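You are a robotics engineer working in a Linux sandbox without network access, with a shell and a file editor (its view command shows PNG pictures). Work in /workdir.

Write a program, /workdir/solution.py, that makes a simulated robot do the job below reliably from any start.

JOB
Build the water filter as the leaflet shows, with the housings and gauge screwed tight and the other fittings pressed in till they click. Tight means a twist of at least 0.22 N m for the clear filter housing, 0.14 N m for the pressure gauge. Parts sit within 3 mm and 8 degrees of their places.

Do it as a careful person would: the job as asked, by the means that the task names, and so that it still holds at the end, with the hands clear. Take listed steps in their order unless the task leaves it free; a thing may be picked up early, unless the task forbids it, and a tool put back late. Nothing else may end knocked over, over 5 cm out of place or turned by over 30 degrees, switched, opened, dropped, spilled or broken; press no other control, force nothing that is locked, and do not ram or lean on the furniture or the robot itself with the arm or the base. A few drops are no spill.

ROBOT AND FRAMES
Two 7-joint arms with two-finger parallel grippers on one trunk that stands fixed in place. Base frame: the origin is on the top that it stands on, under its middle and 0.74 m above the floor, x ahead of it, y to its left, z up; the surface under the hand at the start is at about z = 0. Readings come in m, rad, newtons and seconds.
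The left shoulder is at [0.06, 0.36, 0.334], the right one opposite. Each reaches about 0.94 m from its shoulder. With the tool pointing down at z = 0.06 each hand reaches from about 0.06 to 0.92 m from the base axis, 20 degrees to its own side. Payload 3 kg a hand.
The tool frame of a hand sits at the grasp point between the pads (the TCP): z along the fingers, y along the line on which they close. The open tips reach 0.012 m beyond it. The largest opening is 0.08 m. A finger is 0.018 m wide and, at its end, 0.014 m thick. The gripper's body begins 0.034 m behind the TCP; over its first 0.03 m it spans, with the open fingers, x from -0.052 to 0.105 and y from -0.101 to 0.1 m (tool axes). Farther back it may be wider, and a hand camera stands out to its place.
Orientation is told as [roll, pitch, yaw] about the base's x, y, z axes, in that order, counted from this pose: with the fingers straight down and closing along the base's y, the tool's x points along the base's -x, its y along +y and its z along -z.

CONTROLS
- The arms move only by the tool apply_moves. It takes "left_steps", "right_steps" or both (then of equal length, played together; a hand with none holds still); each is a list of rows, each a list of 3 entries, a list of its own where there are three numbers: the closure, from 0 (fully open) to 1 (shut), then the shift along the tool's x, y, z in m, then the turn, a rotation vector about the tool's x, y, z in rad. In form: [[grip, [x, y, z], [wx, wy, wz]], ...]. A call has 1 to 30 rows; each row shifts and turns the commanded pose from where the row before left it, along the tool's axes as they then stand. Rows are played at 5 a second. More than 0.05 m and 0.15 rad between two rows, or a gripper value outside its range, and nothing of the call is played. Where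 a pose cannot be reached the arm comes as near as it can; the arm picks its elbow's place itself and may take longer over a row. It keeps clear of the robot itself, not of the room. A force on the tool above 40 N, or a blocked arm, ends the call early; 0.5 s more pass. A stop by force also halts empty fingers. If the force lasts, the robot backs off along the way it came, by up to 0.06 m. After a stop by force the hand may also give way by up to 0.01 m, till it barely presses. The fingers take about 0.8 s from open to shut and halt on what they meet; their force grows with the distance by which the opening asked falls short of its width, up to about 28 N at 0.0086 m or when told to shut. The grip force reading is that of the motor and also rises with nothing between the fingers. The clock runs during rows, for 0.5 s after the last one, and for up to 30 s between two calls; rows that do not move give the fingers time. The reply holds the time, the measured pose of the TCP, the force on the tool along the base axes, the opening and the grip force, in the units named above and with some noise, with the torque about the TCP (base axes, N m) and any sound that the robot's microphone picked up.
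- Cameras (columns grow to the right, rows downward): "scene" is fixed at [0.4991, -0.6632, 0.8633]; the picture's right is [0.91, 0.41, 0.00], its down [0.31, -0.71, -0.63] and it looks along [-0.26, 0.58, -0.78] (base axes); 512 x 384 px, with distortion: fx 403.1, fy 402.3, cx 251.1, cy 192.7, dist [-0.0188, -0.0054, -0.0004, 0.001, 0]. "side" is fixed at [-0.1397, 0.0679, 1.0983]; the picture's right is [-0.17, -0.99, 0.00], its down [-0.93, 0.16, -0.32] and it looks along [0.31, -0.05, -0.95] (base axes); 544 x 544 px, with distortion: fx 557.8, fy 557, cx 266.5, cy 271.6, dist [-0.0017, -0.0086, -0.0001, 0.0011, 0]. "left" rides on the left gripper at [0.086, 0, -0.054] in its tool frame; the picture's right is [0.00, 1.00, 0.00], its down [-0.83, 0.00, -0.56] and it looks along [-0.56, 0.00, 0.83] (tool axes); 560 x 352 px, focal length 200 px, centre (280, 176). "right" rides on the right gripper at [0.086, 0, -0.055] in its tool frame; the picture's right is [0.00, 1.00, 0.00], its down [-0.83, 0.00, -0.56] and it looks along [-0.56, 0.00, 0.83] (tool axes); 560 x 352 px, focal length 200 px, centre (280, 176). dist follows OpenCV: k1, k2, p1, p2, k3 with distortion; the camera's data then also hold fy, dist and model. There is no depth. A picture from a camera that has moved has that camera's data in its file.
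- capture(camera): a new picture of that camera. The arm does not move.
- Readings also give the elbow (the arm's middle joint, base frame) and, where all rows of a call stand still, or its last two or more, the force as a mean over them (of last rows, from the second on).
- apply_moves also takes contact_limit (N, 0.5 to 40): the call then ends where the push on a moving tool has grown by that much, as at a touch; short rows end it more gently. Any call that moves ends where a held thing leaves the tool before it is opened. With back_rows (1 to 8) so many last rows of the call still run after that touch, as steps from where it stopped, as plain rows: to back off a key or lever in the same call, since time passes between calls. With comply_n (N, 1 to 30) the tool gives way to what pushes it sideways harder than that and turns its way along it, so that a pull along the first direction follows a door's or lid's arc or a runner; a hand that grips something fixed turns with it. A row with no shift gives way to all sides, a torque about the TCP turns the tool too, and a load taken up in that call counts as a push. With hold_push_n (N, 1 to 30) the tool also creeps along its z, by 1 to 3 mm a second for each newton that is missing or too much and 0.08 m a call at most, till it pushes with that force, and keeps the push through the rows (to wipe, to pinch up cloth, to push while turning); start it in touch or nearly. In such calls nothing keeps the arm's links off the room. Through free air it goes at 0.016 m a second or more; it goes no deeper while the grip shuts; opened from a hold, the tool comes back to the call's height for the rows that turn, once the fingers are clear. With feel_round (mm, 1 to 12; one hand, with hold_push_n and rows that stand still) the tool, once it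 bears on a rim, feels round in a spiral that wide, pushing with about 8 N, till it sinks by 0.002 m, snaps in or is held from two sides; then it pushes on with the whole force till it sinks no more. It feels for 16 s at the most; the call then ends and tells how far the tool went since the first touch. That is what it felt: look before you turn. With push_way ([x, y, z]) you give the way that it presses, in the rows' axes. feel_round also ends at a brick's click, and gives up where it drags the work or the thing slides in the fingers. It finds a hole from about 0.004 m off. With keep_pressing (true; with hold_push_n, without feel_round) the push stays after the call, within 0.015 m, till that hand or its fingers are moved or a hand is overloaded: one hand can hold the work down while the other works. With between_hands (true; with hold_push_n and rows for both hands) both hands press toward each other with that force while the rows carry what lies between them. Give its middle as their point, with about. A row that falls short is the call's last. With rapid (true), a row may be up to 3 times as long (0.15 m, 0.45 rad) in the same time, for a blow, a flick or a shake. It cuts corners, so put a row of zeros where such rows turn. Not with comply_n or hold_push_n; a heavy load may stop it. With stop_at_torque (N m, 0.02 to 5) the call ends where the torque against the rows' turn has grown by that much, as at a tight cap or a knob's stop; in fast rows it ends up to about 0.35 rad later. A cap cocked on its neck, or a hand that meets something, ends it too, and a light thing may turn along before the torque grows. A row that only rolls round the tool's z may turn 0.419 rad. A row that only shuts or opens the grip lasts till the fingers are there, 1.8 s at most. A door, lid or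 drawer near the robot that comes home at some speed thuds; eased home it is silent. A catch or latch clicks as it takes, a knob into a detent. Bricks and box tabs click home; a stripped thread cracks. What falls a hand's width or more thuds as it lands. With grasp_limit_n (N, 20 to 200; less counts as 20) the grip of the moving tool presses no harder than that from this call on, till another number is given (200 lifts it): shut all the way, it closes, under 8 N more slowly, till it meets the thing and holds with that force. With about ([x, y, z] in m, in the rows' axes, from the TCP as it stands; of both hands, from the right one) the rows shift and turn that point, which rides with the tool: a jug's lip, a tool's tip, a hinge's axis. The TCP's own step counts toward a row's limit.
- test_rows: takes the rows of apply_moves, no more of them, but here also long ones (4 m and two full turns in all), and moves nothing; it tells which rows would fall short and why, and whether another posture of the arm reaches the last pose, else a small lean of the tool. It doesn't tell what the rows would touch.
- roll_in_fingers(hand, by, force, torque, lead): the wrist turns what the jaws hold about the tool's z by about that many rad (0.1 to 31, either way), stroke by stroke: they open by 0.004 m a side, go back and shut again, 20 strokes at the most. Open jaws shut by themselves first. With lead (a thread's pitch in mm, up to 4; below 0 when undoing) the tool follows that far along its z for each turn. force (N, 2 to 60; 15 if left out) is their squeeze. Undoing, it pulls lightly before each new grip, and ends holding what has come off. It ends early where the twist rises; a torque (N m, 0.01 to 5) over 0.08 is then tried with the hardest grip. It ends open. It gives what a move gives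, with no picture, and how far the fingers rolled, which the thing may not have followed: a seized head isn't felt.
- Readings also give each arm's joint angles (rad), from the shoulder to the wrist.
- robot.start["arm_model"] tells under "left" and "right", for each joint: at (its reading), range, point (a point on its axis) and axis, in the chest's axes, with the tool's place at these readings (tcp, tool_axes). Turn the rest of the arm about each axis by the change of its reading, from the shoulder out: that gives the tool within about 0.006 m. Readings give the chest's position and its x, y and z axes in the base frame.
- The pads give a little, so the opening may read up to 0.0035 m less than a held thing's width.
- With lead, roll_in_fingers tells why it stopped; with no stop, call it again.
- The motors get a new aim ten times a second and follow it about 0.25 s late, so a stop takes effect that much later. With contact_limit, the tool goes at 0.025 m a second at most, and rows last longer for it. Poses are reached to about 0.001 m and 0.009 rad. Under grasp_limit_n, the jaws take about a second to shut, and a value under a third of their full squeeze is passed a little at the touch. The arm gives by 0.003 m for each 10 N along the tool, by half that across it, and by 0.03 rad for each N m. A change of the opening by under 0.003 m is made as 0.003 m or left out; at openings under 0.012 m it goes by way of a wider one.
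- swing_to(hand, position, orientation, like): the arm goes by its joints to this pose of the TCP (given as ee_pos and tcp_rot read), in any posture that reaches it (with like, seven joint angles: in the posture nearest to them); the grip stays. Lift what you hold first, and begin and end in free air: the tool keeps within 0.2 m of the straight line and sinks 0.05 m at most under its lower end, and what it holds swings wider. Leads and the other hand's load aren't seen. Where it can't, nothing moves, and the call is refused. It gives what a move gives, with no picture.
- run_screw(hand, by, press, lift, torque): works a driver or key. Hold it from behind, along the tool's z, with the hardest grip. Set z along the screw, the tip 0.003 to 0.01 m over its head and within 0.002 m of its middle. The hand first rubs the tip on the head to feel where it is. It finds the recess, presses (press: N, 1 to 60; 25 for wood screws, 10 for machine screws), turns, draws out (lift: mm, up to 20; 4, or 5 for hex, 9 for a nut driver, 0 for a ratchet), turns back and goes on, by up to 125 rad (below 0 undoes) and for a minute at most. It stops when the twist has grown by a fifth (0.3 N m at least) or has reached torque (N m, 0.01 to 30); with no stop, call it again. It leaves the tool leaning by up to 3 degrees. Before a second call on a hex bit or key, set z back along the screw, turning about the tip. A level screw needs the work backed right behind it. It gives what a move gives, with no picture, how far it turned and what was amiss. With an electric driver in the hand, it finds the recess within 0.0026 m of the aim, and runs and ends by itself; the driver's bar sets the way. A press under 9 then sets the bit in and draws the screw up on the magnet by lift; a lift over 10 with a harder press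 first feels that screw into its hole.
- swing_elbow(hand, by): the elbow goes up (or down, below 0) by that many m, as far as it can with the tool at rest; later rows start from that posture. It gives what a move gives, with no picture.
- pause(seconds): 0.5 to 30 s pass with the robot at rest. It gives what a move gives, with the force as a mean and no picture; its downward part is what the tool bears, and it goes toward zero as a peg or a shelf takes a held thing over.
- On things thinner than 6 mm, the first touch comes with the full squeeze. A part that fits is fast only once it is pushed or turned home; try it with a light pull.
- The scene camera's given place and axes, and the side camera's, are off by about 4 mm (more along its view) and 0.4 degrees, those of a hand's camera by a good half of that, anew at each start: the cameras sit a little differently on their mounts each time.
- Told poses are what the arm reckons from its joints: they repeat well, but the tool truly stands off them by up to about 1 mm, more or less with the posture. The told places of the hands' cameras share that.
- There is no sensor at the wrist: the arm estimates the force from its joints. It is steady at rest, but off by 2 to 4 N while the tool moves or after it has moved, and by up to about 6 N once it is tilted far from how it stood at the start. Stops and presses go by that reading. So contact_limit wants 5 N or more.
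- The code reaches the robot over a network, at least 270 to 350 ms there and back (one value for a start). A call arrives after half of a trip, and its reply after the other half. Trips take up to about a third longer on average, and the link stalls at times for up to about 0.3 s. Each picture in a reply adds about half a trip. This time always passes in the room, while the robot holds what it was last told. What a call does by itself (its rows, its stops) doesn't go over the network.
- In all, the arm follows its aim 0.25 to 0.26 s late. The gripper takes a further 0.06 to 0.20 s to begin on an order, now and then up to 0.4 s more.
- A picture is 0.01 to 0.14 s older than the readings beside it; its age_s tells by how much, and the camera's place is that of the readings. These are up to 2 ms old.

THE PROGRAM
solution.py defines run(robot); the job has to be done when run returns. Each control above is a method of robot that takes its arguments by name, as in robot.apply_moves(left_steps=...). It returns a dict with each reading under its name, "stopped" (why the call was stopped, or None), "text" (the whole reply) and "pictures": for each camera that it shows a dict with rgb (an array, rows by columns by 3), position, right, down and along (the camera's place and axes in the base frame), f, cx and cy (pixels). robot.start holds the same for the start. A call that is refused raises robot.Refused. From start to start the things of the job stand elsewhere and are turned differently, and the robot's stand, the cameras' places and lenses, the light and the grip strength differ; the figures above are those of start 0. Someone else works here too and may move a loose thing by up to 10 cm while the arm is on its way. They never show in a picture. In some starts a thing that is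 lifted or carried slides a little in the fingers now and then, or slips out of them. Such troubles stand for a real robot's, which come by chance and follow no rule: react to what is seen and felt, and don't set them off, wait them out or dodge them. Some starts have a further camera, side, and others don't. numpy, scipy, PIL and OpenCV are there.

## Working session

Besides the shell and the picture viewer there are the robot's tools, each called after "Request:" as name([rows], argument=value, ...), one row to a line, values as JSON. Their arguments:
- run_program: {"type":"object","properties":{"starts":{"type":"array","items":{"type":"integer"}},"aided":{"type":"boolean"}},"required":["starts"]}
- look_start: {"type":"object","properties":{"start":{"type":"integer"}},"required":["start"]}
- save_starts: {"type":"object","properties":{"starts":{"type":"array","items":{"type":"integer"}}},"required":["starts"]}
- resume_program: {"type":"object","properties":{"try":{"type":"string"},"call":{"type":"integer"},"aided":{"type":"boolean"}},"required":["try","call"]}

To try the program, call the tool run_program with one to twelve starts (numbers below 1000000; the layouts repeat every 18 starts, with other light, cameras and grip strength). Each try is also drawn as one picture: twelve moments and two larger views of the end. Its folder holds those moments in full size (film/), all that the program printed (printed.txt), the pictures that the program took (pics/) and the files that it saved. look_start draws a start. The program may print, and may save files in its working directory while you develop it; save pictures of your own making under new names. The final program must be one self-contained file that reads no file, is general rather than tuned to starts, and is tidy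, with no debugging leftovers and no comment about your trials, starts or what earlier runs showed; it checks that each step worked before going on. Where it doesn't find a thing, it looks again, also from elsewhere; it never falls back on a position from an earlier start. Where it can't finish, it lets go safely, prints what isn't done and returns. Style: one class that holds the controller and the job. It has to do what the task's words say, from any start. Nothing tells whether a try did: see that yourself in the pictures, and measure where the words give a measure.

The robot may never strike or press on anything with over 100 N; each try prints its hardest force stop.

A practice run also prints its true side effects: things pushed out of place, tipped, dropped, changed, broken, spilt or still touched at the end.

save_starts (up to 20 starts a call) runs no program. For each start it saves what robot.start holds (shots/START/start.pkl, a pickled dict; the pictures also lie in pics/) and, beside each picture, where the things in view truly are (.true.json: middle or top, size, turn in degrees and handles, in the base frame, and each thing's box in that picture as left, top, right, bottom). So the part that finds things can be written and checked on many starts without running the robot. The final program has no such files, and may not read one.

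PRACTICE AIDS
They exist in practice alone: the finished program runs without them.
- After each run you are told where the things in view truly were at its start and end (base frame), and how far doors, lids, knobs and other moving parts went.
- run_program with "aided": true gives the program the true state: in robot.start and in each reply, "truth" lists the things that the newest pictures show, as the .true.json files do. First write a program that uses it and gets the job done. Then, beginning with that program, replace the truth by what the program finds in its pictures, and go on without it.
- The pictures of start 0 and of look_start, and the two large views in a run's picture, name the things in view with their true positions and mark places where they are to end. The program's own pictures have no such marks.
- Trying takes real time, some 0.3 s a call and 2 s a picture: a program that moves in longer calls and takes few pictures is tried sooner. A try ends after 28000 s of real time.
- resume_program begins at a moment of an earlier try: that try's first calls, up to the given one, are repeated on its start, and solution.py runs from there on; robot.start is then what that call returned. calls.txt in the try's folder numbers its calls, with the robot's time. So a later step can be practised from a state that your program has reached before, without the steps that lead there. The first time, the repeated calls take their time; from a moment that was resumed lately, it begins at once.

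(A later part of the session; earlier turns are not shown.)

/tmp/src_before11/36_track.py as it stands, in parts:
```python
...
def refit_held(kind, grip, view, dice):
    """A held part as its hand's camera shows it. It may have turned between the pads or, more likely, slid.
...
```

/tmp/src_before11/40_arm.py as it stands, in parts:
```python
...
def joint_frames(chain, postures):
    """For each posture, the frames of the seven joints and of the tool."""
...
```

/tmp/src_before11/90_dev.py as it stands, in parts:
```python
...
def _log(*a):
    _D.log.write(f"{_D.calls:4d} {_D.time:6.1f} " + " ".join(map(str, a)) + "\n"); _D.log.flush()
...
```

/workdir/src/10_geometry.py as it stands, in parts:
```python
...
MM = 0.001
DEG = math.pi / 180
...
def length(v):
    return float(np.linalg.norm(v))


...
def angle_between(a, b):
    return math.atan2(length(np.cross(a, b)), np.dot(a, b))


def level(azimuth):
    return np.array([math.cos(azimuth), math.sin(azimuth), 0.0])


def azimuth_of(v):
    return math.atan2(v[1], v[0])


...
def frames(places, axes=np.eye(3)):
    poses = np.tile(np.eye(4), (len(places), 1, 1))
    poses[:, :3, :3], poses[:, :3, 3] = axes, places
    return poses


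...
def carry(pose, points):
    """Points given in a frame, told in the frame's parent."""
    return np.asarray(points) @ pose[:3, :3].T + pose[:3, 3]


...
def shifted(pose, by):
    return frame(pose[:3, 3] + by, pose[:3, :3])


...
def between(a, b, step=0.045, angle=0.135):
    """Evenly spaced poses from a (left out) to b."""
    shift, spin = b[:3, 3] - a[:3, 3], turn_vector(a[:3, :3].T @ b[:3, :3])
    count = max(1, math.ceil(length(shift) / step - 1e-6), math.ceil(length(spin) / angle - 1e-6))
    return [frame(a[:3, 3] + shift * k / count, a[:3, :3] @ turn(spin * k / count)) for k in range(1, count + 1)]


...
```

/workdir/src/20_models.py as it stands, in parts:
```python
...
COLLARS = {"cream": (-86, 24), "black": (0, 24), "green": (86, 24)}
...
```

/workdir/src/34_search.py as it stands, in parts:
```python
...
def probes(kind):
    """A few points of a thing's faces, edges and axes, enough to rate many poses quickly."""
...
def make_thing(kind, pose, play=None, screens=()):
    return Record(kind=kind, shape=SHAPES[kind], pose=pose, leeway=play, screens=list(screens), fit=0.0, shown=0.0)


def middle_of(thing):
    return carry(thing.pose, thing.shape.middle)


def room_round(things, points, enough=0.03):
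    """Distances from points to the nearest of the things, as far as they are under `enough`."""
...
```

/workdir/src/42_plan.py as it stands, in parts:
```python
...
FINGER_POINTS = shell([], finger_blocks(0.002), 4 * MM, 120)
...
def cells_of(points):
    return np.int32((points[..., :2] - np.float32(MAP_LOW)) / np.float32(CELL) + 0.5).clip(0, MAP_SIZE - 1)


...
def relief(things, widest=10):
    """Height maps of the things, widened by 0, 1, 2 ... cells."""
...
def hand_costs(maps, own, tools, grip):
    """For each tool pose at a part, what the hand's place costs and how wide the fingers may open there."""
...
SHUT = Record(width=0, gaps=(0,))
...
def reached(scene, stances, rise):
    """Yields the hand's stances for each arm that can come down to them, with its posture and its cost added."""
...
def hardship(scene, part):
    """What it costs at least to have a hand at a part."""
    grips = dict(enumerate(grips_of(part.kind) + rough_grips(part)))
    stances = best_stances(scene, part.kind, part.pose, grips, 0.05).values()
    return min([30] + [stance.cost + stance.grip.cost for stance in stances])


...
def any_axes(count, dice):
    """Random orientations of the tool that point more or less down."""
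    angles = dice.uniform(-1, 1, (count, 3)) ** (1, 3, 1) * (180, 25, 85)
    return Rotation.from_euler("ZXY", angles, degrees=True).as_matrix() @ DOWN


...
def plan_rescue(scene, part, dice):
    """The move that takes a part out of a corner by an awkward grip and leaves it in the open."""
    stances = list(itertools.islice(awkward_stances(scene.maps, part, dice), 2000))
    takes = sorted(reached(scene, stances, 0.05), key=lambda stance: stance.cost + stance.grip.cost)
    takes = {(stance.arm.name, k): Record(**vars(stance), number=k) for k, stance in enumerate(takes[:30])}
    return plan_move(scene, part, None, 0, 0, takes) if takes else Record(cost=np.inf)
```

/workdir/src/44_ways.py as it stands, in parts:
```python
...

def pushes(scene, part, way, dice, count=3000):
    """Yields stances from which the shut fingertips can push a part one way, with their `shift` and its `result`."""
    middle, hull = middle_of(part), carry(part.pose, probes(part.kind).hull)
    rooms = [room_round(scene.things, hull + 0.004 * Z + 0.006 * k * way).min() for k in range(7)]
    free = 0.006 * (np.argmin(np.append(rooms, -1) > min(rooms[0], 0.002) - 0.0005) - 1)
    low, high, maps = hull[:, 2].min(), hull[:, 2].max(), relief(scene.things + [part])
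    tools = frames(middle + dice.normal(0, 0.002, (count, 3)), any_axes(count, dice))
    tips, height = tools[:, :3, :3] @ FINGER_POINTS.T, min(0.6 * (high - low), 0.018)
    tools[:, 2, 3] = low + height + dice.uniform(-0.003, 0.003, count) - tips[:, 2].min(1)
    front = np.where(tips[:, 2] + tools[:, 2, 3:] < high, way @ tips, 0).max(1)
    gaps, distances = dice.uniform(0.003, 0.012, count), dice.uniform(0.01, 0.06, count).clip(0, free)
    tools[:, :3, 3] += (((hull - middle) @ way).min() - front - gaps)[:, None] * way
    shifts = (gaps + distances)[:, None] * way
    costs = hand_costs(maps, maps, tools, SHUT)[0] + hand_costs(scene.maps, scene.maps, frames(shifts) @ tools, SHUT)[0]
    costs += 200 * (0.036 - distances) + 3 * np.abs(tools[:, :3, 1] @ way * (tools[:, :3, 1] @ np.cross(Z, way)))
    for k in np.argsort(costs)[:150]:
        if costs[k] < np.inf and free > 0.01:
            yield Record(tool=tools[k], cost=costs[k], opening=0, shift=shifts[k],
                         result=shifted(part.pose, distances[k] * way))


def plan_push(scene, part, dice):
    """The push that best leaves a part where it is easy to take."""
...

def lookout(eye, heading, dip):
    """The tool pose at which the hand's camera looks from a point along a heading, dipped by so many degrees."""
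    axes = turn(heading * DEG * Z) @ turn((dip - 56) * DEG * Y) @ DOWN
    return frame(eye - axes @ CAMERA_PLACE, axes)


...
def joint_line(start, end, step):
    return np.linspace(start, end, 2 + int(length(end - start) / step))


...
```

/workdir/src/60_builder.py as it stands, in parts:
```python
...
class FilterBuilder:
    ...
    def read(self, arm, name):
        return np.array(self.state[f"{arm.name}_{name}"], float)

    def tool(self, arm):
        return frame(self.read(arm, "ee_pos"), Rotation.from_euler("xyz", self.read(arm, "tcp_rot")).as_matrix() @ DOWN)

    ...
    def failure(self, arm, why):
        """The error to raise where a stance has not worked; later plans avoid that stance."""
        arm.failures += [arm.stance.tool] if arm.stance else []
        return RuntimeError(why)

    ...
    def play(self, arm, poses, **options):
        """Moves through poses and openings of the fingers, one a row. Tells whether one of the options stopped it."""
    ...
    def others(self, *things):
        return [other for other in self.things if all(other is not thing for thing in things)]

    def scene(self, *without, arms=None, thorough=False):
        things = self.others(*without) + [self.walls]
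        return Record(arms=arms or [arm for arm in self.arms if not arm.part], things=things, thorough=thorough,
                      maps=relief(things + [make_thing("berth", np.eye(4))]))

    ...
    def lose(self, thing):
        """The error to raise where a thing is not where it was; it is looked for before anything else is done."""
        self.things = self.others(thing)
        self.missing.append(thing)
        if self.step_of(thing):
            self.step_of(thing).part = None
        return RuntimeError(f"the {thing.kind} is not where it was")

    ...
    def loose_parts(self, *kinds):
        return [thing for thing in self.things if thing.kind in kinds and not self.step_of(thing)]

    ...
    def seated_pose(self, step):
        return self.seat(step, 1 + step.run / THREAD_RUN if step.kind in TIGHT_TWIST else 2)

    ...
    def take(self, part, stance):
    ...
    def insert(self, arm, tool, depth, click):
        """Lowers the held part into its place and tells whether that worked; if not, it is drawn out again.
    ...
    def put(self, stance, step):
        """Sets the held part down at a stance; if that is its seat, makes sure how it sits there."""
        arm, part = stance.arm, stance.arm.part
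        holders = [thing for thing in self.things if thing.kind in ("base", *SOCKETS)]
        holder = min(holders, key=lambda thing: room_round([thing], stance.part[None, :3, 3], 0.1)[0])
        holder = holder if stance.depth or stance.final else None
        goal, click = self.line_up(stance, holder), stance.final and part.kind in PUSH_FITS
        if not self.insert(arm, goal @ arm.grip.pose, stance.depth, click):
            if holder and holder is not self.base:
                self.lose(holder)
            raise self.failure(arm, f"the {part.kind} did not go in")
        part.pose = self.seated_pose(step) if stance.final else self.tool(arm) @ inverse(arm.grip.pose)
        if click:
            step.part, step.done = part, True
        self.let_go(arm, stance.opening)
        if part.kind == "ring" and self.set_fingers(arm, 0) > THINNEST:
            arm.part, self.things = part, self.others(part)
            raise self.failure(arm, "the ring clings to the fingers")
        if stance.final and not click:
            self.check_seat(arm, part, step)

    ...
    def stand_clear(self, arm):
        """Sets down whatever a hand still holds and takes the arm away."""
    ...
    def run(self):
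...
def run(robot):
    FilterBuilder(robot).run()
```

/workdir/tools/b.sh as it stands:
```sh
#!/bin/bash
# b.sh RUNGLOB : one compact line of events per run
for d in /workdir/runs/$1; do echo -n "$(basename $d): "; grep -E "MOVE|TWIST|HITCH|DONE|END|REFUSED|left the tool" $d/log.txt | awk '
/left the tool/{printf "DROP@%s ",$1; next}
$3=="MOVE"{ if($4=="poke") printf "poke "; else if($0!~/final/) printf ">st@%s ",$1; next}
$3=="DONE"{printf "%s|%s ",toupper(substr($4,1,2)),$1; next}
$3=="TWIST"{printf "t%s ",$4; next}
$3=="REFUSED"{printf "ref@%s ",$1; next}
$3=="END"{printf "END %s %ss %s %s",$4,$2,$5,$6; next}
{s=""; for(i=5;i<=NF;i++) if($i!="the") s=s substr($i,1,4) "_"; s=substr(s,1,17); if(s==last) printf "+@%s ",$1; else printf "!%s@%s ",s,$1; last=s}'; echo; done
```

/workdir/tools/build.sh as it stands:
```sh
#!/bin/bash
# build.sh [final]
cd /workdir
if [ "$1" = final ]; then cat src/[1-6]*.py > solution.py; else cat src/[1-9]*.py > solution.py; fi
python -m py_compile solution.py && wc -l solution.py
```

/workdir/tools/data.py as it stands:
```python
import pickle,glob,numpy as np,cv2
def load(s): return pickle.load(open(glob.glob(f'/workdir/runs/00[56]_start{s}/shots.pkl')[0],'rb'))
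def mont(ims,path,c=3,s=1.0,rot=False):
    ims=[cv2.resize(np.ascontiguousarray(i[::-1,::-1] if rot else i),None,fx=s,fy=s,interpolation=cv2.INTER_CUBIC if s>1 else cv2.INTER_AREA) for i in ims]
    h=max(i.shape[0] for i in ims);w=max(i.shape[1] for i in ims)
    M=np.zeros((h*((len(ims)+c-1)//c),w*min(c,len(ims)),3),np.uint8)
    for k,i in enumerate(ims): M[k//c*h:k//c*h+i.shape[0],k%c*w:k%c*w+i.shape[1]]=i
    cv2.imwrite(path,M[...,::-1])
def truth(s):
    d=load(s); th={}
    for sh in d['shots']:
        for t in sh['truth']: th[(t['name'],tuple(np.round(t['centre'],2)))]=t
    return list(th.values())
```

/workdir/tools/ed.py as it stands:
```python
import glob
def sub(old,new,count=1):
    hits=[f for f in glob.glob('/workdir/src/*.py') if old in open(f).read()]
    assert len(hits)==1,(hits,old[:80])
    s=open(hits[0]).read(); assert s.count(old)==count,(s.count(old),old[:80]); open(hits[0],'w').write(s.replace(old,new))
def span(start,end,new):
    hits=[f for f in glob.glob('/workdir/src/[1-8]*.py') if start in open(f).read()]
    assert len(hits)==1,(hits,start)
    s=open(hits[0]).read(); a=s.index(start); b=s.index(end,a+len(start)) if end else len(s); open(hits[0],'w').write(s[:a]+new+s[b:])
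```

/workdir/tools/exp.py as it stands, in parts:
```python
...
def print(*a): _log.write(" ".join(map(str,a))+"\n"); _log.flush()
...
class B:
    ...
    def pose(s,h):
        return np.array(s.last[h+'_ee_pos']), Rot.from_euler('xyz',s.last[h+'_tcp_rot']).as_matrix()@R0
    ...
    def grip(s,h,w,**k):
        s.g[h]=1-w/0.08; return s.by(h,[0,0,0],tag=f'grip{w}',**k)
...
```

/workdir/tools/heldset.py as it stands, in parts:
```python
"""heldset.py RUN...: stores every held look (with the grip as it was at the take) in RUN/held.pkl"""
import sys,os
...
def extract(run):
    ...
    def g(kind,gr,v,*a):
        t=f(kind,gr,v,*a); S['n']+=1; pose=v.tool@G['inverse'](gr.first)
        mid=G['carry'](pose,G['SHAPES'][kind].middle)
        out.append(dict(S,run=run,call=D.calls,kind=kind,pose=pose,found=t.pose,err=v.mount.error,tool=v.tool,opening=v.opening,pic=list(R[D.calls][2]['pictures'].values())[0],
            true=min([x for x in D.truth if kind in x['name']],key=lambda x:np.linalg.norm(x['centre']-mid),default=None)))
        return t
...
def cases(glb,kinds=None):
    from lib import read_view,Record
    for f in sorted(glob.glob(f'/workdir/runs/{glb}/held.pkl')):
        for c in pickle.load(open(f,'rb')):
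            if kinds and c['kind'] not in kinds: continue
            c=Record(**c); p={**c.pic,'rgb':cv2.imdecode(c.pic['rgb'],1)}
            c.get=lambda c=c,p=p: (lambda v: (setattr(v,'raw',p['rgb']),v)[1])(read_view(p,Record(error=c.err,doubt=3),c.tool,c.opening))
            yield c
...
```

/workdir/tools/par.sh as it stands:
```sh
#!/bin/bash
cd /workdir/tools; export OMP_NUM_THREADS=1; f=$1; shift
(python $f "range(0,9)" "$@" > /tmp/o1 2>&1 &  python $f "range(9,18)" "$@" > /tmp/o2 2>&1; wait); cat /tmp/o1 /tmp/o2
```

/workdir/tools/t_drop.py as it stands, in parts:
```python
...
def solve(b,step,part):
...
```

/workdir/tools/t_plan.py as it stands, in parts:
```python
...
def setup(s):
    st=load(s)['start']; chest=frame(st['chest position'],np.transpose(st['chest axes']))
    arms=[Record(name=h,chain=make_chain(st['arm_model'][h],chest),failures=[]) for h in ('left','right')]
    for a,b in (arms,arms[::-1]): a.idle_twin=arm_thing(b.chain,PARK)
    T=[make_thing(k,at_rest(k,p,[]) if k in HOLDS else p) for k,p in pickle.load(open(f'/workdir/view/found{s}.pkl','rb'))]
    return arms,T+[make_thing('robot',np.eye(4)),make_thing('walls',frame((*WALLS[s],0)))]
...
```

```bash
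cd /workdir/tools; export OMP_NUM_THREADS=1; python - <<'E'
s=open('heldset.py').read()
s=s.replace("out.append(dict(S,run=run,","out.append(dict(S,G=dict(vars(gr)),run=run,")
open('heldset.py','w').write(s)
E
(python heldset.py 025_start178 025_start170 & python heldset.py 025_start163 025_start172; wait); cat > /tmp/a.py <<'E'
from lib import *
import heldset
np.set_printoptions(suppress=True,precision=1,linewidth=200)
for c in heldset.cases('025*',['spout','knob','stopper']):
    if not c.true: continue
    v=c.get(); line=''; bad=0
    for w in (c.G['wobble'],.04,.16):
        t=refit_held(c.kind,Record(**{**c.G,'wobble':w}),v,np.random.default_rng(0)); e=(middle_of(t)-c.true['centre'])*1e3
        line+=f" | s{t.score:.2f} e{e} t{angle_between(t.pose[:3,2],Z)/DEG:.0f}"; bad|=length(e)>5 or abs(angle_between(t.pose[:3,2],Z)/DEG-c.true['tilt'])>5
    if bad: print(c.run[-3:],c.call,c.kind,c.true['tilt'],line)
E
python < /tmp/a.py
```

```text
Not done: knob, spout (there is no way to get the knob to its place).
Not done: spout (there is no way to get the spout to its place).
163 446 stopper 0  | s1.03 e[-0.1 -0.5  0. ] t0 | s1.02 e[-0.1 -0.5  0.1] t0 | s1.08 e[ 1.  -3.1  1.8] t15
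163 501 knob 8  | s0.82 e[-0.8 -1.  -0.5] t0 | s0.86 e[-0.7  0.6 -2.5] t5 | s0.91 e[-0.6  0.1 -1.9] t5
163 506 knob 12  | s0.76 e[-0.5 -2.   1.8] t1 | s0.77 e[-0.5 -2.1  1.8] t1 | s0.91 e[-0.7 -0.3  1.2] t17
163 508 knob 12  | s0.79 e[-0.1 -2.1  1.6] t0 | s0.79 e[-0.  -2.   1.6] t0 | s0.89 e[ 0.1 -0.4  0.4] t9
163 515 knob 11  | s0.75 e[-0.3 -1.2  1. ] t0 | s0.84 e[-0.5 -0.7  1.3] t5 | s0.91 e[-0.5  0.3 -0. ] t10
163 517 knob 11  | s0.79 e[ 0.2 -1.1  0.7] t0 | s0.79 e[ 0.2 -1.1  0.6] t0 | s0.94 e[-0.2  1.  -1.2] t13
163 525 knob 10  | s0.80 e[-0.6 -1.6  2.1] t3 | s0.79 e[-0.6 -1.6  2.1] t3 | s0.96 e[-0.5 -0.2  0.7] t10
163 527 knob 9  | s0.78 e[ 0.  -1.8  0.8] t2 | s0.78 e[ 0.  -1.8  0.9] t2 | s0.90 e[ 0.1 -0.9  1.3] t9
163 534 knob 11  | s0.86 e[-0.6 -1.4  1.3] t7 | s0.78 e[-0.3 -2.2  1.5] t1 | s0.97 e[-0.9 -0.6  1.7] t16
163 536 knob 11  | s0.78 e[ 0.1 -1.   0.9] t0 | s0.81 e[ 0.2 -1.7  1.5] t2 | s0.91 e[-0.5  1.1 -1.5] t15
163 563 knob 0  | s0.81 e[ 0.6 -0.6 -2.2] t0 | s0.83 e[ 0.5 -0.6 -2.1] t0 | s0.93 e[ 2.  -3.  -4.8] t17
163 565 knob 1  | s0.82 e[ 0.7  0.6 -1.1] t0 | s0.85 e[ 0.6  0.  -2.1] t3 | s0.95 e[ 1.8 -1.6 -3.5] t13
170 550 stopper 1  | s0.89 e[-0.7  1.  -0.5] t0 | s0.91 e[-0.6  0.9  0. ] t1 | s1.03 e[-0.8  0.7  0.2] t6
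170 586 knob 0  | s0.87 e[-0.1 -1.6 -1.1] t0 | s0.88 e[-0.1 -1.4 -1.4] t1 | s0.96 e[ 0.  -1.1 -1.5] t8
170 630 spout 1  | s0.96 e[1.9 6.8 2. ] t0 | s0.97 e[1.8 6.2 1.9] t0 | s0.96 e[1.8 6.2 1.9] t0
170 632 spout 1  | s0.98 e[1.6 6.  1.7] t0 | s0.97 e[1.6 6.  1.8] t0 | s0.97 e[1.6 6.  1.8] t0
172 417 stopper 1  | s0.97 e[-0.7 -0.1  0.1] t0 | s1.01 e[-0.6  0.1  0.1] t3 | s1.03 e[-0.9  1.2 -0.9] t6
172 419 stopper 1  | s1.07 e[ -1.3   0.6 -11.2] t0 | s1.11 e[-1.5 -0.1 -0.4] t3 | s1.10 e[-1.6 -0.2  0.2] t3
172 426 stopper 1  | s1.10 e[-1.8  1.  -7.7] t0 | s1.10 e[-1.9  1.  -7.7] t0 | s1.13 e[-1.9  0.5 -1.7] t3
172 429 stopper 1  | s0.98 e[-0.1 -0.7 -0. ] t1 | s1.14 e[-0.4 -0.9 -1.4] t2 | s1.05 e[-0.1  1.  -1.4] t7
172 433 stopper 1  | s1.08 e[ -1.3   1.1 -11.5] t0 | s1.07 e[-1.4  0.4 -1.5] t3 | s1.13 e[-1.5  0.3 -0.8] t3
178 495 stopper 0  | s0.96 e[-0.3  1.2 -0.7] t0 | s1.20 e[ 3.1  1.2 -0.5] t17 | s1.23 e[ 3.5  1.2 -1.7] t17
178 497 stopper 0  | s0.94 e[-0.7  0.5 -0.4] t0 | s1.07 e[ 1.   0.4 -0.8] t7 | s1.08 e[ 1.6  0.3 -0.5] t11
178 549 spout 7  | s0.92 e[ 9.1  8.3 -0.8] t1 | s0.96 e[ 9.3  8.4 -0.4] t1 | s1.10 e[ 7.2  6.1 -0.9] t8
178 551 spout 7  | s0.97 e[10.   9.1 -0.6] t1 | s1.02 e[ 8.6  8.1 -0.6] t1 | s1.11 e[ 7.1  6.3 -1. ] t5
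178 580 spout 4  | s0.95 e[-1.1  7.5 -2.7] t0 | s0.95 e[-1.1  7.5 -2.7] t1 | s1.11 e[-0.9  6.3 -2.5] t5
178 582 spout 4  | s0.99 e[-1.   9.2 -1.1] t1 | s0.97 e[-0.8  7.5 -2.5] t0 | s1.14 e[-0.5  4.9 -0.7] t5
178 611 spout 4  | s0.85 e[ 0.4  5.8 -7.4] t1 | s0.85 e[ 0.4  5.8 -7.4] t1 | s0.85 e[ 0.3  5.9 -7.3] t1
178 613 spout 5  | s0.62 e[ 0.5  6.2 -4.4] t0 | s0.58 e[ 0.7  5.9 -6.9] t0 | s0.74 e[ 0.3  3.4 -5. ] t7
178 651 spout 23  | s0.63 e[ -8.9 -12.3  -9.9] t1 | s0.63 e[ -8.9 -12.3  -9.9] t1 | s0.64 e[ -9.  -12.3  -9.9] t1
178 653 spout 23  | s0.71 e[ -7.4 -11.2 -42.8] t1 | s0.71 e[ -6.9 -10.9 -40.2] t1 | s0.71 e[ -6.6 -10.8 -39.7] t2
178 656 spout 22  | s0.64 e[ -9.5 -12.7  -8.7] t1 | s0.64 e[ -9.5 -12.7  -8.7] t1 | s0.64 e[ -9.5 -12.7  -8.7] t1
178 658 spout 23  | s0.61 e[ -8.7 -11.8  -8.6] t0 | s0.60 e[ -8.5 -12.1  -8.9] t0 | s0.62 e[ -9.3 -12.7  -8.1] t1
178 660 spout 23  | s0.59 e[ -8.  -12.3  -9.1] t0 | s0.73 e[ -6.9 -10.9 -45.2] t2 | s0.85 e[ 0.9 -3.6  0.3] t20
178 667 spout 23  | s0.66 e[ -8.5 -11.5 -10.6] t1 | s0.59 e[ -7.7 -12.4 -11. ] t0 | s0.66 e[ -8.9 -11.9 -10.6] t1
178 669 spout 23  | s0.64 e[ -8.5 -12.7  -9.2] t1 | s0.63 e[ -8.5 -12.5  -9.6] t1 | s0.63 e[ -8.4 -12.5 -10.2] t0
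178 676 spout 22  | s0.65 e[ -7.7 -11.6  -9.2] t1 | s0.64 e[ -7.9 -11.7  -9.6] t1 | s0.65 e[ -7.6 -11.5  -9.2] t1
178 678 spout 23  | s0.62 e[ -8.6 -12.8  -9.2] t0 | s0.63 e[ -8.7 -12.8  -9.2] t0 | s0.62 e[ -8.8 -12.9  -9.2] t0
178 685 spout 22  | s0.46 e[-12.4   7.4  -9.5] t1 | s0.46 e[-12.4   7.5  -9.5] t1 | s0.52 e[-11.6   8.2  -8.9] t2
178 687 spout 23  | s0.40 e[-13.3   8.4  -9. ] t0 | s0.41 e[-13.4   8.8  -9.6] t0 | s0.40 e[-15.2  10.  -10.7] t5
```

```bash
cd /workdir/tools; export OMP_NUM_THREADS=1; python - <<'E'
from ed import *
sub('''                self.lose(holder)
            raise self.failure(arm, f"the {part.kind} did not go in")''','''                self.lose(holder)
            arm.grip.wobble = min(3.5 * arm.grip.wobble, 0.15)
            raise self.failure(arm, f"the {part.kind} did not go in")''')
E
cat exp_drop2.py; ./par.sh t_drop.py 101 > /tmp/drop101.txt; grep -cE "." /tmp/drop101.txt; grep -E "XX|AWK|n>|Error" /tmp/drop101.txt
```

```text
def DEV_SETUP(b):
    d = np.random.default_rng(int(_os.getcwd().split('start')[-1]) if 'start' in _os.getcwd() else int(_os.environ['START']))
    due = {str(d.choice(['ring', 'cream', 'black', 'green', 'housing'])), *map(str, d.choice(['elbow', 'gauge', 'stopper', 'knob', 'spout'], 2, replace=False, p=[.1, .2, .2, .2, .3]))}
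    swing = b.swing
    def swing2(arm, rung):
        if arm.part and arm.part.kind in due:
            due.remove(arm.part.kind); f = np.clip(d.uniform(-0.3, 1.2), 0, 1); start = b.read(arm, "joint angles")
            _log('EXPDROP', arm.part.kind, '%.2f' % f)
            tools = [arm.aim, *joint_frames(arm.chain, joint_line(start, start + f * (rung.posture - start), 0.08))[1:, 7]]
            b.play(arm, [pose for p, q in zip(tools, tools[1:]) for pose in between(p, q)] + [min(0.08, arm.grip.width + 0.02), tools[-1], tools[-1], tools[-1], 0])
        return swing(arm, rung)
    b.swing = swing2
144
0,11 stopper [231 -84  42] t90 n>L49/45=10 10s
2,12 knob [359  33  44] t180 AWKL41/35=17>L15/0=12>L15/75=6 16s
3,11 stopper [262 293  16] t90 AWKR7/7=11>L30/60=11 13s
7,11 stopper [280 -78   8] t90 AWKL15/6=13>R15/75=7 8s
8,11 stopper [326 101   8] t90 AWKL8/8=13>R15/75=6 8s
8,12 knob [241 -56  14] t90 AWKR10/6=14>R15/75=6 10s
9,9 elbow [323 125   9] t90 n>R12/12=25>L48/42=16S>R25/25=3 27s
9,13 spout [ 216 -110    8] t92 AWKL0/0=10>L32/60=18S>R30/30=2 17s
10,11 stopper [268   0  13] t180 AWKR39/36=17>L0/15=13>R30/60=6 20s
10,12 knob [ 171 -205   10] t180 AWKR4/4=30>L45/30=24>R30/75=11 9s
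11,9 elbow [458 -10   9] t90 AWKL4/4=12>R30/60=17S>L30/30=5 17s
13,4 black [364  -1  20] t90 n>L15/75=8 4s
13,11 stopper [399 174  13] t180 AWKR26/26=18>L30/45=21>L30/75=8 16s
13,13 spout [423 -31   8] t92 AWKR0/0=10>L2/90=13 22s
14,12 knob [ 132 -310   10] t0 XXXX 3s
17,11 stopper [316  99  42] t90 n>XXXX 6s
```

```bash
cd /workdir; cat > src/95_exp.py <<'E'
def DEV_SETUP(b):
    d = np.random.default_rng(int(_os.getcwd().split('start')[-1]) if 'start' in _os.getcwd() else int(_os.environ['START']))
    due = ['elbow', 'gauge', 'stopper', 'stopper', 'knob', 'spout', str(d.choice(['gauge', 'knob']))]
    swing, complete = b.swing, b.complete
    b.steps = b.steps[:0] + [s for s in b.steps if s.kind != 'ring' and s.kind not in COLLARS]
    def swing2(arm, rung):
        if arm.part and arm.part.kind in due and getattr(arm.stance, 'final', 0):
            due.remove(arm.part.kind); f = np.clip(d.uniform(0.4, 1.3), 0, 1); start = b.read(arm, "joint angles")
            _log('EXPDROP', arm.part.kind, '%.2f' % f)
            tools = [arm.aim, *joint_frames(arm.chain, joint_line(start, start + f * (rung.posture - start), 0.08))[1:, 7]]
            b.play(arm, [pose for p, q in zip(tools, tools[1:]) for pose in between(p, q)] + [min(0.08, arm.grip.width + 0.02), tools[-1], tools[-1], tools[-1], 0])
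        return swing(arm, rung)
    def complete2(step):
        try: complete(step)
        except LookupError as e:
            _log('HITCH GIVEUP', e); b.missing.clear()
            for arm in b.arms: b.stand_clear(arm)
    def screw(step): step.done = True
    b.swing, b.complete, b.screw = swing2, complete2, screw
E
tools/build.sh
cp src/95_exp.py tools/exp_drop3.py; cd tools; export OMP_NUM_THREADS=1; ./par.sh t_plan.py | cut -c1-250 | grep -E "XX|Error|line"
```

```text
2543 solution.py
5 14s  ri: ri: ri: cr: bl: gr: ho: ho:L0/0=9~P>L15/75=5 ho:XXXXX el:L30/60=11S>L25/25=3 ga: st: kn: sp:
```

```bash
cd /workdir/tools; export OMP_NUM_THREADS=1; cat > /tmp/a.py <<'E'
from t_drop import *
np.set_printoptions(suppress=True,precision=2,linewidth=200)
for seed in range(3):
    s=5; b=FB(Record(start=load(s)['start'])); _,T=setup(s); b.walls=T.pop(); b.things=T; b.base=T[0]; b.dice=np.random.default_rng(seed)
    for st in b.steps[:8]:
        st.part=min(b.loose_parts(st.kind),key=lambda p:hardship(b.scene(p),p)) if st.kind=='housing' else b.loose_parts(st.kind)[0]; st.done=True; st.run=lib.THREAD_RUN; st.part.pose=b.seated_pose(st)
    part=b.loose_parts('housing')[0]; sc=b.scene(part,thorough=True); print(middle_of(part),part.pose[:3,2])
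    m=plan_rescue(sc,part,b.dice); print('rescue',m.cost,m.cost<99 and (m.take.arm.name,m.take.tool[:3,3],m.take.tool[:3,2],m.take.opening,m.take.grip.width,m.take.grip.pose[:3,3],m.put.part[2]))
    m=plan_push(sc,part,b.dice); print('push',m.cost,m.cost<99 and (m.arm.name,m.tool[:3,3]*1e3,m.tool[:3,2],m.tool[:3,1],m.shift*1e3))
    print(solve(b,b.steps[8],part))
E
python < /tmp/a.py; for r in ../runs/0[12]*; do n=${r##*start}; [ $((n%18)) = 5 ] && ./b.sh $(basename $r) | cut -c1-420; done
```

```text
[0.53 0.11 0.03] [ 0.01 -1.   -0.  ]
rescue inf False
push 30.301845996347314 ('left', array([527.44,  26.27,  36.54]), array([ 0.49,  0.07, -0.87]), array([ 0.03, -1.  , -0.07]), array([-0.53, 43.39,  0.  ]))
n>n>n>L41/60=18
[0.53 0.11 0.03] [ 0.01 -1.   -0.  ]
rescue inf False
push 30.412700385677393 ('right', array([523.61, 202.35,  35.64]), array([ 0.26, -0.06, -0.96]), array([ 0.  ,  1.  , -0.06]), array([  0.55, -44.62,   0.  ]))
n>n>n>L41/60=18
[0.53 0.11 0.03] [ 0.01 -1.   -0.  ]
rescue inf False
push 30.281617660584757 ('right', array([524.91,  24.4 ,  35.41]), array([ 0.47,  0.03, -0.88]), array([ 0.08, -1.  ,  0.01]), array([-0.5 , 40.42,  0.  ]))
n>n>L30/90=12
019_start5: RI|45 RI|62 poke poke poke RI|108 CR|126 BL|144 GR|160 t0.61 HO|195 >st@195 t0.49 HO|252 poke !hous_is_not_wher_@259 >st@269 t0.32 t0.41 HO|334 >st@334 !elbo_need_anot_st@346 >st@346 EL|371 t0.82 GA|446 ST|465 KN|482 SP|514 END 14 1157.1s cpu96 real2522
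021_start113: poke poke poke poke RI|89 !elbo_is_not_wher_@95 RI|120 RI|140 !crea_need_anot_st@154 +@156 +@158 +@160 +@164 +@167 >st@167 +@169 >st@169 +@171 >st@171 +@173 !crea_is_not_wher_@177 CR|201 BL|219 GR|235 t0.56 HO|270 >st@270 t0.29 t0.21 t0.74 HO|342 poke !hous_is_not_wher_@349 poke +@365 >st@374 t0.14 t0.50 HO|437 >st@437 EL|470 t0.48 GA|545 ST|563 KN|580 SP|597 END 14 1276.6s cpu74 real2270
024_start149: !gaug_slip_out_of_@39 GA|72 !stop_slip_out_of_@85 ST|114 !knob_slip_out_of_@126 >st@135 KN|169 !spou_slip_out_of_@180 ref@199 !spou_need_anot_st@202 +@204 !spou_did_not_go_i@230 !spou_need_anot_st@235 +@240 +@243 >st@243 +@245 >st@245 +@247 >st@247 +@250 !spou_is_not_wher_@253 !ther_is_no_way_to@261 END 3 495.9s cpu50 real721
025_start167: !fing_did_not_get_@37 RI|67 poke poke RI|104 !ring_need_anot_st@117 +@119 +@121 +@123 +@127 +@132 >st@132 +@135 >st@135 +@137 >st@137 !fing_did_not_get_@156 poke RI|194 CR|214 BL|233 !gree_slip_out_of_@243 GR|271 t0.52 HO|306 >st@306 t0.75 HO|363 !hous_is_not_wher_@363 poke +@378 poke +@393 >st@402 t0.47 HO|460 >st@460 EL|494 !gaug_slip_out_of_@505 t0.67 GA|589 ST|607 !knob_slip_out_of_@618 KN|643 SP|66
```

```bash
cd /workdir/tools; export OMP_NUM_THREADS=1; cat > /tmp/a.py <<'E'
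from t_drop import *
np.set_printoptions(suppress=True,precision=2,linewidth=200)
s=5; b=FB(Record(start=load(s)['start'])); _,T=setup(s); b.walls=T.pop(); b.things=T; b.base=T[0]
ims=[]
def top(part):
    H=relief(b.others(part)+[b.walls],0)[0]; O=relief([part],0)[0]
    im=cv2.applyColorMap(np.uint8(np.sqrt(H.clip(0,.3)/.3)*255),cv2.COLORMAP_TURBO)[...,::-1].copy(); im[O>0]=255
    c=cells_of(middle_of(part)); ims.append(np.pad(im,((240,240),(240,240),(0,0)))[c[0]:c[0]+400,c[1]:c[1]+480][::-1,::-1])
part=max(b.loose_parts('housing'),key=lambda p:middle_of(p)[0]); top(part)
for st in b.steps[:8]:
    st.part=[p for p in b.loose_parts(st.kind) if p is not part][0]; st.done=True; st.run=lib.THREAD_RUN; st.part.pose=b.seated_pose(st)
top(part); mont(ims,'/tmp/p.png',2,1.4)
sc=b.scene(part,thorough=True)
for dx in (-20,-10,0,10): print(dx,[round(hardship(sc,make_thing('housing',shifted(part.pose,(dx*MM,dy*MM,0))))) for dy in range(-90,91,15)])
E
python < /tmp/a.py; grep -hE "MOVE poke.*\] \[|search housing" ../runs/0{19_start5,21_start113,25_start167}/log.txt | awk '$1>100' | cut -c1-150
```

```text
-20 [2, 2, 2, 2, 2, 2, 2, 2, 1, 0, 0, 0, 0]
-10 [2, 2, 2, 2, 2, 2, 2, 2, 1, 0, 0, 0, 0]
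0 [3, 2, 2, 2, 2, 2, 2, 2, 1, 0, 0, 0, 0]
10 [3, 3, 3, 2, 2, 2, 2, 2, 1, 0, 0, 0, 0]
 252  542.0 MOVE poke right [522.8 195.9 32.8] tilt45 op0 c16.3 [0.6 -40.3 0.0] [525.5 134.3 28.8]
 269  577.0   search housing s0.81 f0.51 [526.5 85.2 27.2] err[-0.5 1.2 -0.8] tilt 91.6/91
 342  682.3 MOVE poke right [530.3 34.6 32.9] tilt30 op0 c30.9 [-1.0 32.4 0.0] [523.3 205.4 27.3]
 359  716.3   search housing s0.88 f0.56 [524.2 138.3 26.6] err[-0.8 0.3 -1.4] tilt 89.8/90
 359  716.3 MOVE poke left [530.8 59.3 32.9] tilt30 op0 c5.8 [-2.0 32.4 0.0] [518.7 229.8 27.3]
 374  746.5   search housing s0.94 f0.61 [521.2 162.8 28.6] err[-1.8 -0.2 0.6] tilt 90.3/90
 372  731.4   search housing s0.94 f0.57 [527.8 113.4 25.1] err[0.8 -0.6 -2.9] tilt 91.2/90
 372  731.4 MOVE poke left [531.4 34.1 32.9] tilt30 op0 c30.9 [-0.8 32.4 0.0] [525.7 205.0 27.3]
 387  758.9   search housing s0.93 f0.53 [524.4 138.8 27.5] err[-0.6 0.8 -0.5] tilt 91.4/90
 387  758.9 MOVE poke left [530.3 59.6 32.9] tilt30 op0 c5.2 [-1.7 32.4 0.0] [519.6 230.3 27.3]
 402  789.9   search housing s0.94 f0.55 [522.2 163.9 27.7] err[-0.8 -0.1 -0.3] tilt 90.7/90
```

View /tmp/p.png

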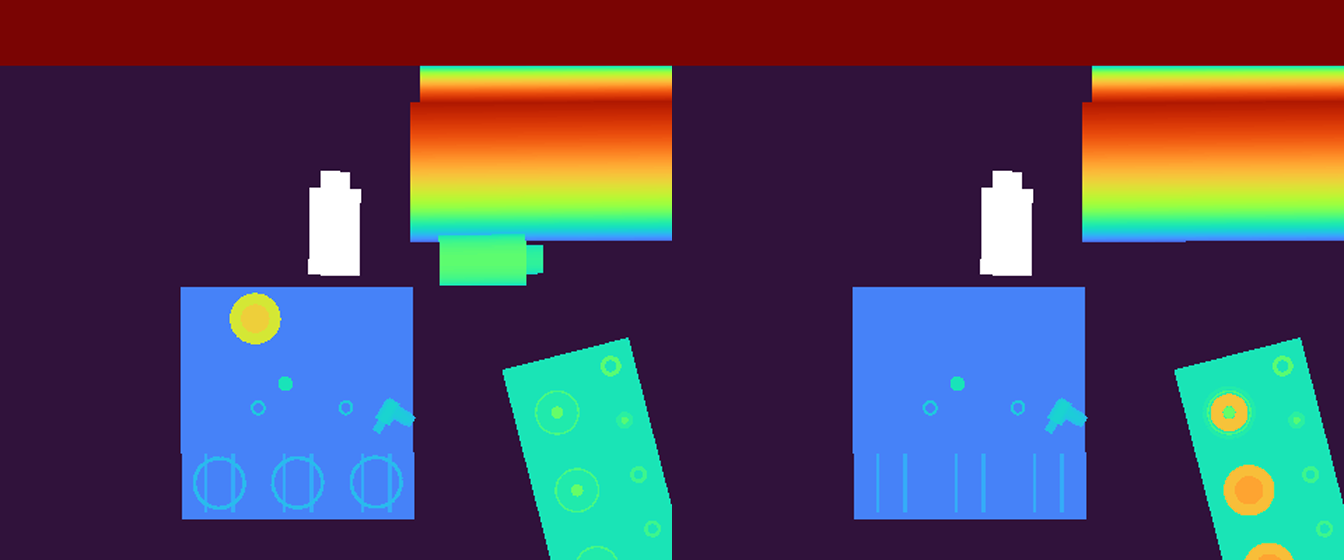

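```bash
cd /workdir/tools; export OMP_NUM_THREADS=1; python - <<'E'
from ed import *
span('def pushes(','def lookout(','''def pushes(scene, part, way, distance, dice, count=3000):
    """Stances from which the shut fingertips can push a part one way, with their `shift` and its `result`."""
    middle, hull = middle_of(part), carry(part.pose, probes(part.kind).hull)
    rooms = [room_round(scene.things, hull + 0.004 * Z + far * way).min() for far in np.linspace(0, distance, 9)]
    distance *= (np.argmin(np.append(rooms, -1) > min(rooms[0], 0.002) - 0.0005) - 1) / 8
    low, high, maps = hull[:, 2].min(), hull[:, 2].max(), relief(scene.things + [part])
    tools = frames(middle + dice.normal(0, 0.002, (count, 3)), any_axes(count, dice))
    tips = tools[:, :3, :3] @ FINGER_POINTS.T
    tools[:, 2, 3] = low + min(0.6 * (high - low), 0.018) + dice.uniform(-0.003, 0.003, count) - tips[:, 2].min(1)
    fronts = np.where(tips[:, 2] + tools[:, 2, 3:] < high, way @ tips, 0).max(1)
    gaps, moves = dice.uniform(0.003, 0.012, count), distance * dice.uniform(0.4, 1.6, count).clip(0, 1)
    tools[:, :3, 3] += np.outer(((hull - middle) @ way).min() - fronts - gaps, way)
    shifts = np.outer(gaps + moves, way)
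    costs = hand_costs(maps, maps, tools, SHUT)[0] + hand_costs(scene.maps, scene.maps, frames(shifts) @ tools, SHUT)[0]
    costs += 200 * (distance - moves) + 3 * np.abs(np.prod(way @ tools[:, :3, :2], 1))
    return [Record(tool=tools[k], cost=costs[k], opening=0, shift=shifts[k], result=shifted(part.pose, moves[k] * way))
            for k in np.argsort(costs)[:150] if costs[k] < np.inf and moves[k] > 0.01]


def plan_push(scene, part, dice):
    """The push that best leaves a part where it is easy to take."""
    best, heading = Record(cost=np.inf), azimuth_of(part.pose[:3, 2])
    for angle, distance in itertools.product(range(0, 360, 30), (0.036, 0.072)):
        stances = pushes(scene, part, level(heading + angle * DEG), distance, dice)
        push = min(reached(scene, stances, 0.05), key=lambda push: push.cost, default=None)
        if push:
            push.cost = 0.2 * push.cost + 20 * distance + hardship(scene, make_thing(part.kind, push.result))
            best = min(best, push, key=lambda push: push.cost)
    return best


''')
E
cat > /tmp/a.py <<'E'
from t_drop import *
np.set_printoptions(suppress=True,precision=2,linewidth=200)
for seed in range(4):
    s=5; b=FB(Record(start=load(s)['start'])); _,T=setup(s); b.walls=T.pop(); b.things=T; b.base=T[0]; b.dice=np.random.default_rng(seed)
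    for st in b.steps[:8]:
        st.part=min(b.loose_parts(st.kind),key=lambda p:hardship(b.scene(p),p)) if st.kind=='housing' else b.loose_parts(st.kind)[0]; st.done=True; st.run=lib.THREAD_RUN; st.part.pose=b.seated_pose(st)
    part=b.loose_parts('housing')[0]; sc=b.scene(part,thorough=True); part.pose=shifted(part.pose,b.dice.normal(0,.001,3)*(1,1,0)); t=time.time()
    m=plan_push(sc,part,b.dice); print('push',m.cost,m.cost<99 and (m.arm.name,m.tool[:3,3]*1e3,m.tool[:3,2],m.tool[:3,1],m.shift*1e3),time.time()-t)
    if not seed:
        for dx in (-8,-4,0): print(dx,[round(hardship(sc,make_thing('housing',shifted(part.pose,(dx*MM,dy*MM,0))))) for dy in range(-90,91,10)])
    print(solve(b,b.steps[8],part))
E
python < /tmp/a.py
```

```text
push 4.165275834736313 ('right', array([525.4 ,  20.57,  33.69]), array([ 0.14,  0.02, -0.99]), array([-0.11,  0.99,  0.  ]), array([-0.99, 80.81,  0.  ])) 3.4812543392181396
-8 [30, 30, 30, 30, 30, 30, 30, 30, 30, 30, 30, 30, 30, 30, 30, 5, 2, 2, 2]
-4 [30, 30, 30, 30, 30, 30, 30, 30, 30, 30, 30, 30, 30, 30, 30, 6, 2, 2, 2]
0 [30, 30, 30, 30, 30, 30, 30, 30, 30, 30, 30, 30, 30, 30, 30, 12, 2, 2, 2]
n>L30/90=12
push 3.6576624899533403 ('right', array([525.41,  23.05,  34.55]), array([ 0.2 ,  0.  , -0.98]), array([-0.01,  1.  ,  0.  ]), array([-0.95, 77.35,  0.  ])) 3.378612756729126
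n>L30/90=12
push 4.146016392262131 ('right', array([526.32,  25.66,  31.29]), array([ 0.5 ,  0.03, -0.87]), array([ 0.03, -1.  , -0.02]), array([-0.97, 79.33,  0.  ])) 3.031198740005493
n>L30/90=12
push 4.279119169217206 ('right', array([529.4 ,  23.25,  33.54]), array([ 0.18,  0.02, -0.98]), array([-0.15,  0.99, -0.  ]), array([-0.93, 75.41,  0.  ])) 2.68719482421875
n>L15/15=14>L15/75=5
```

```bash
cd /workdir; tools/build.sh
```

```text
2542 solution.py
```

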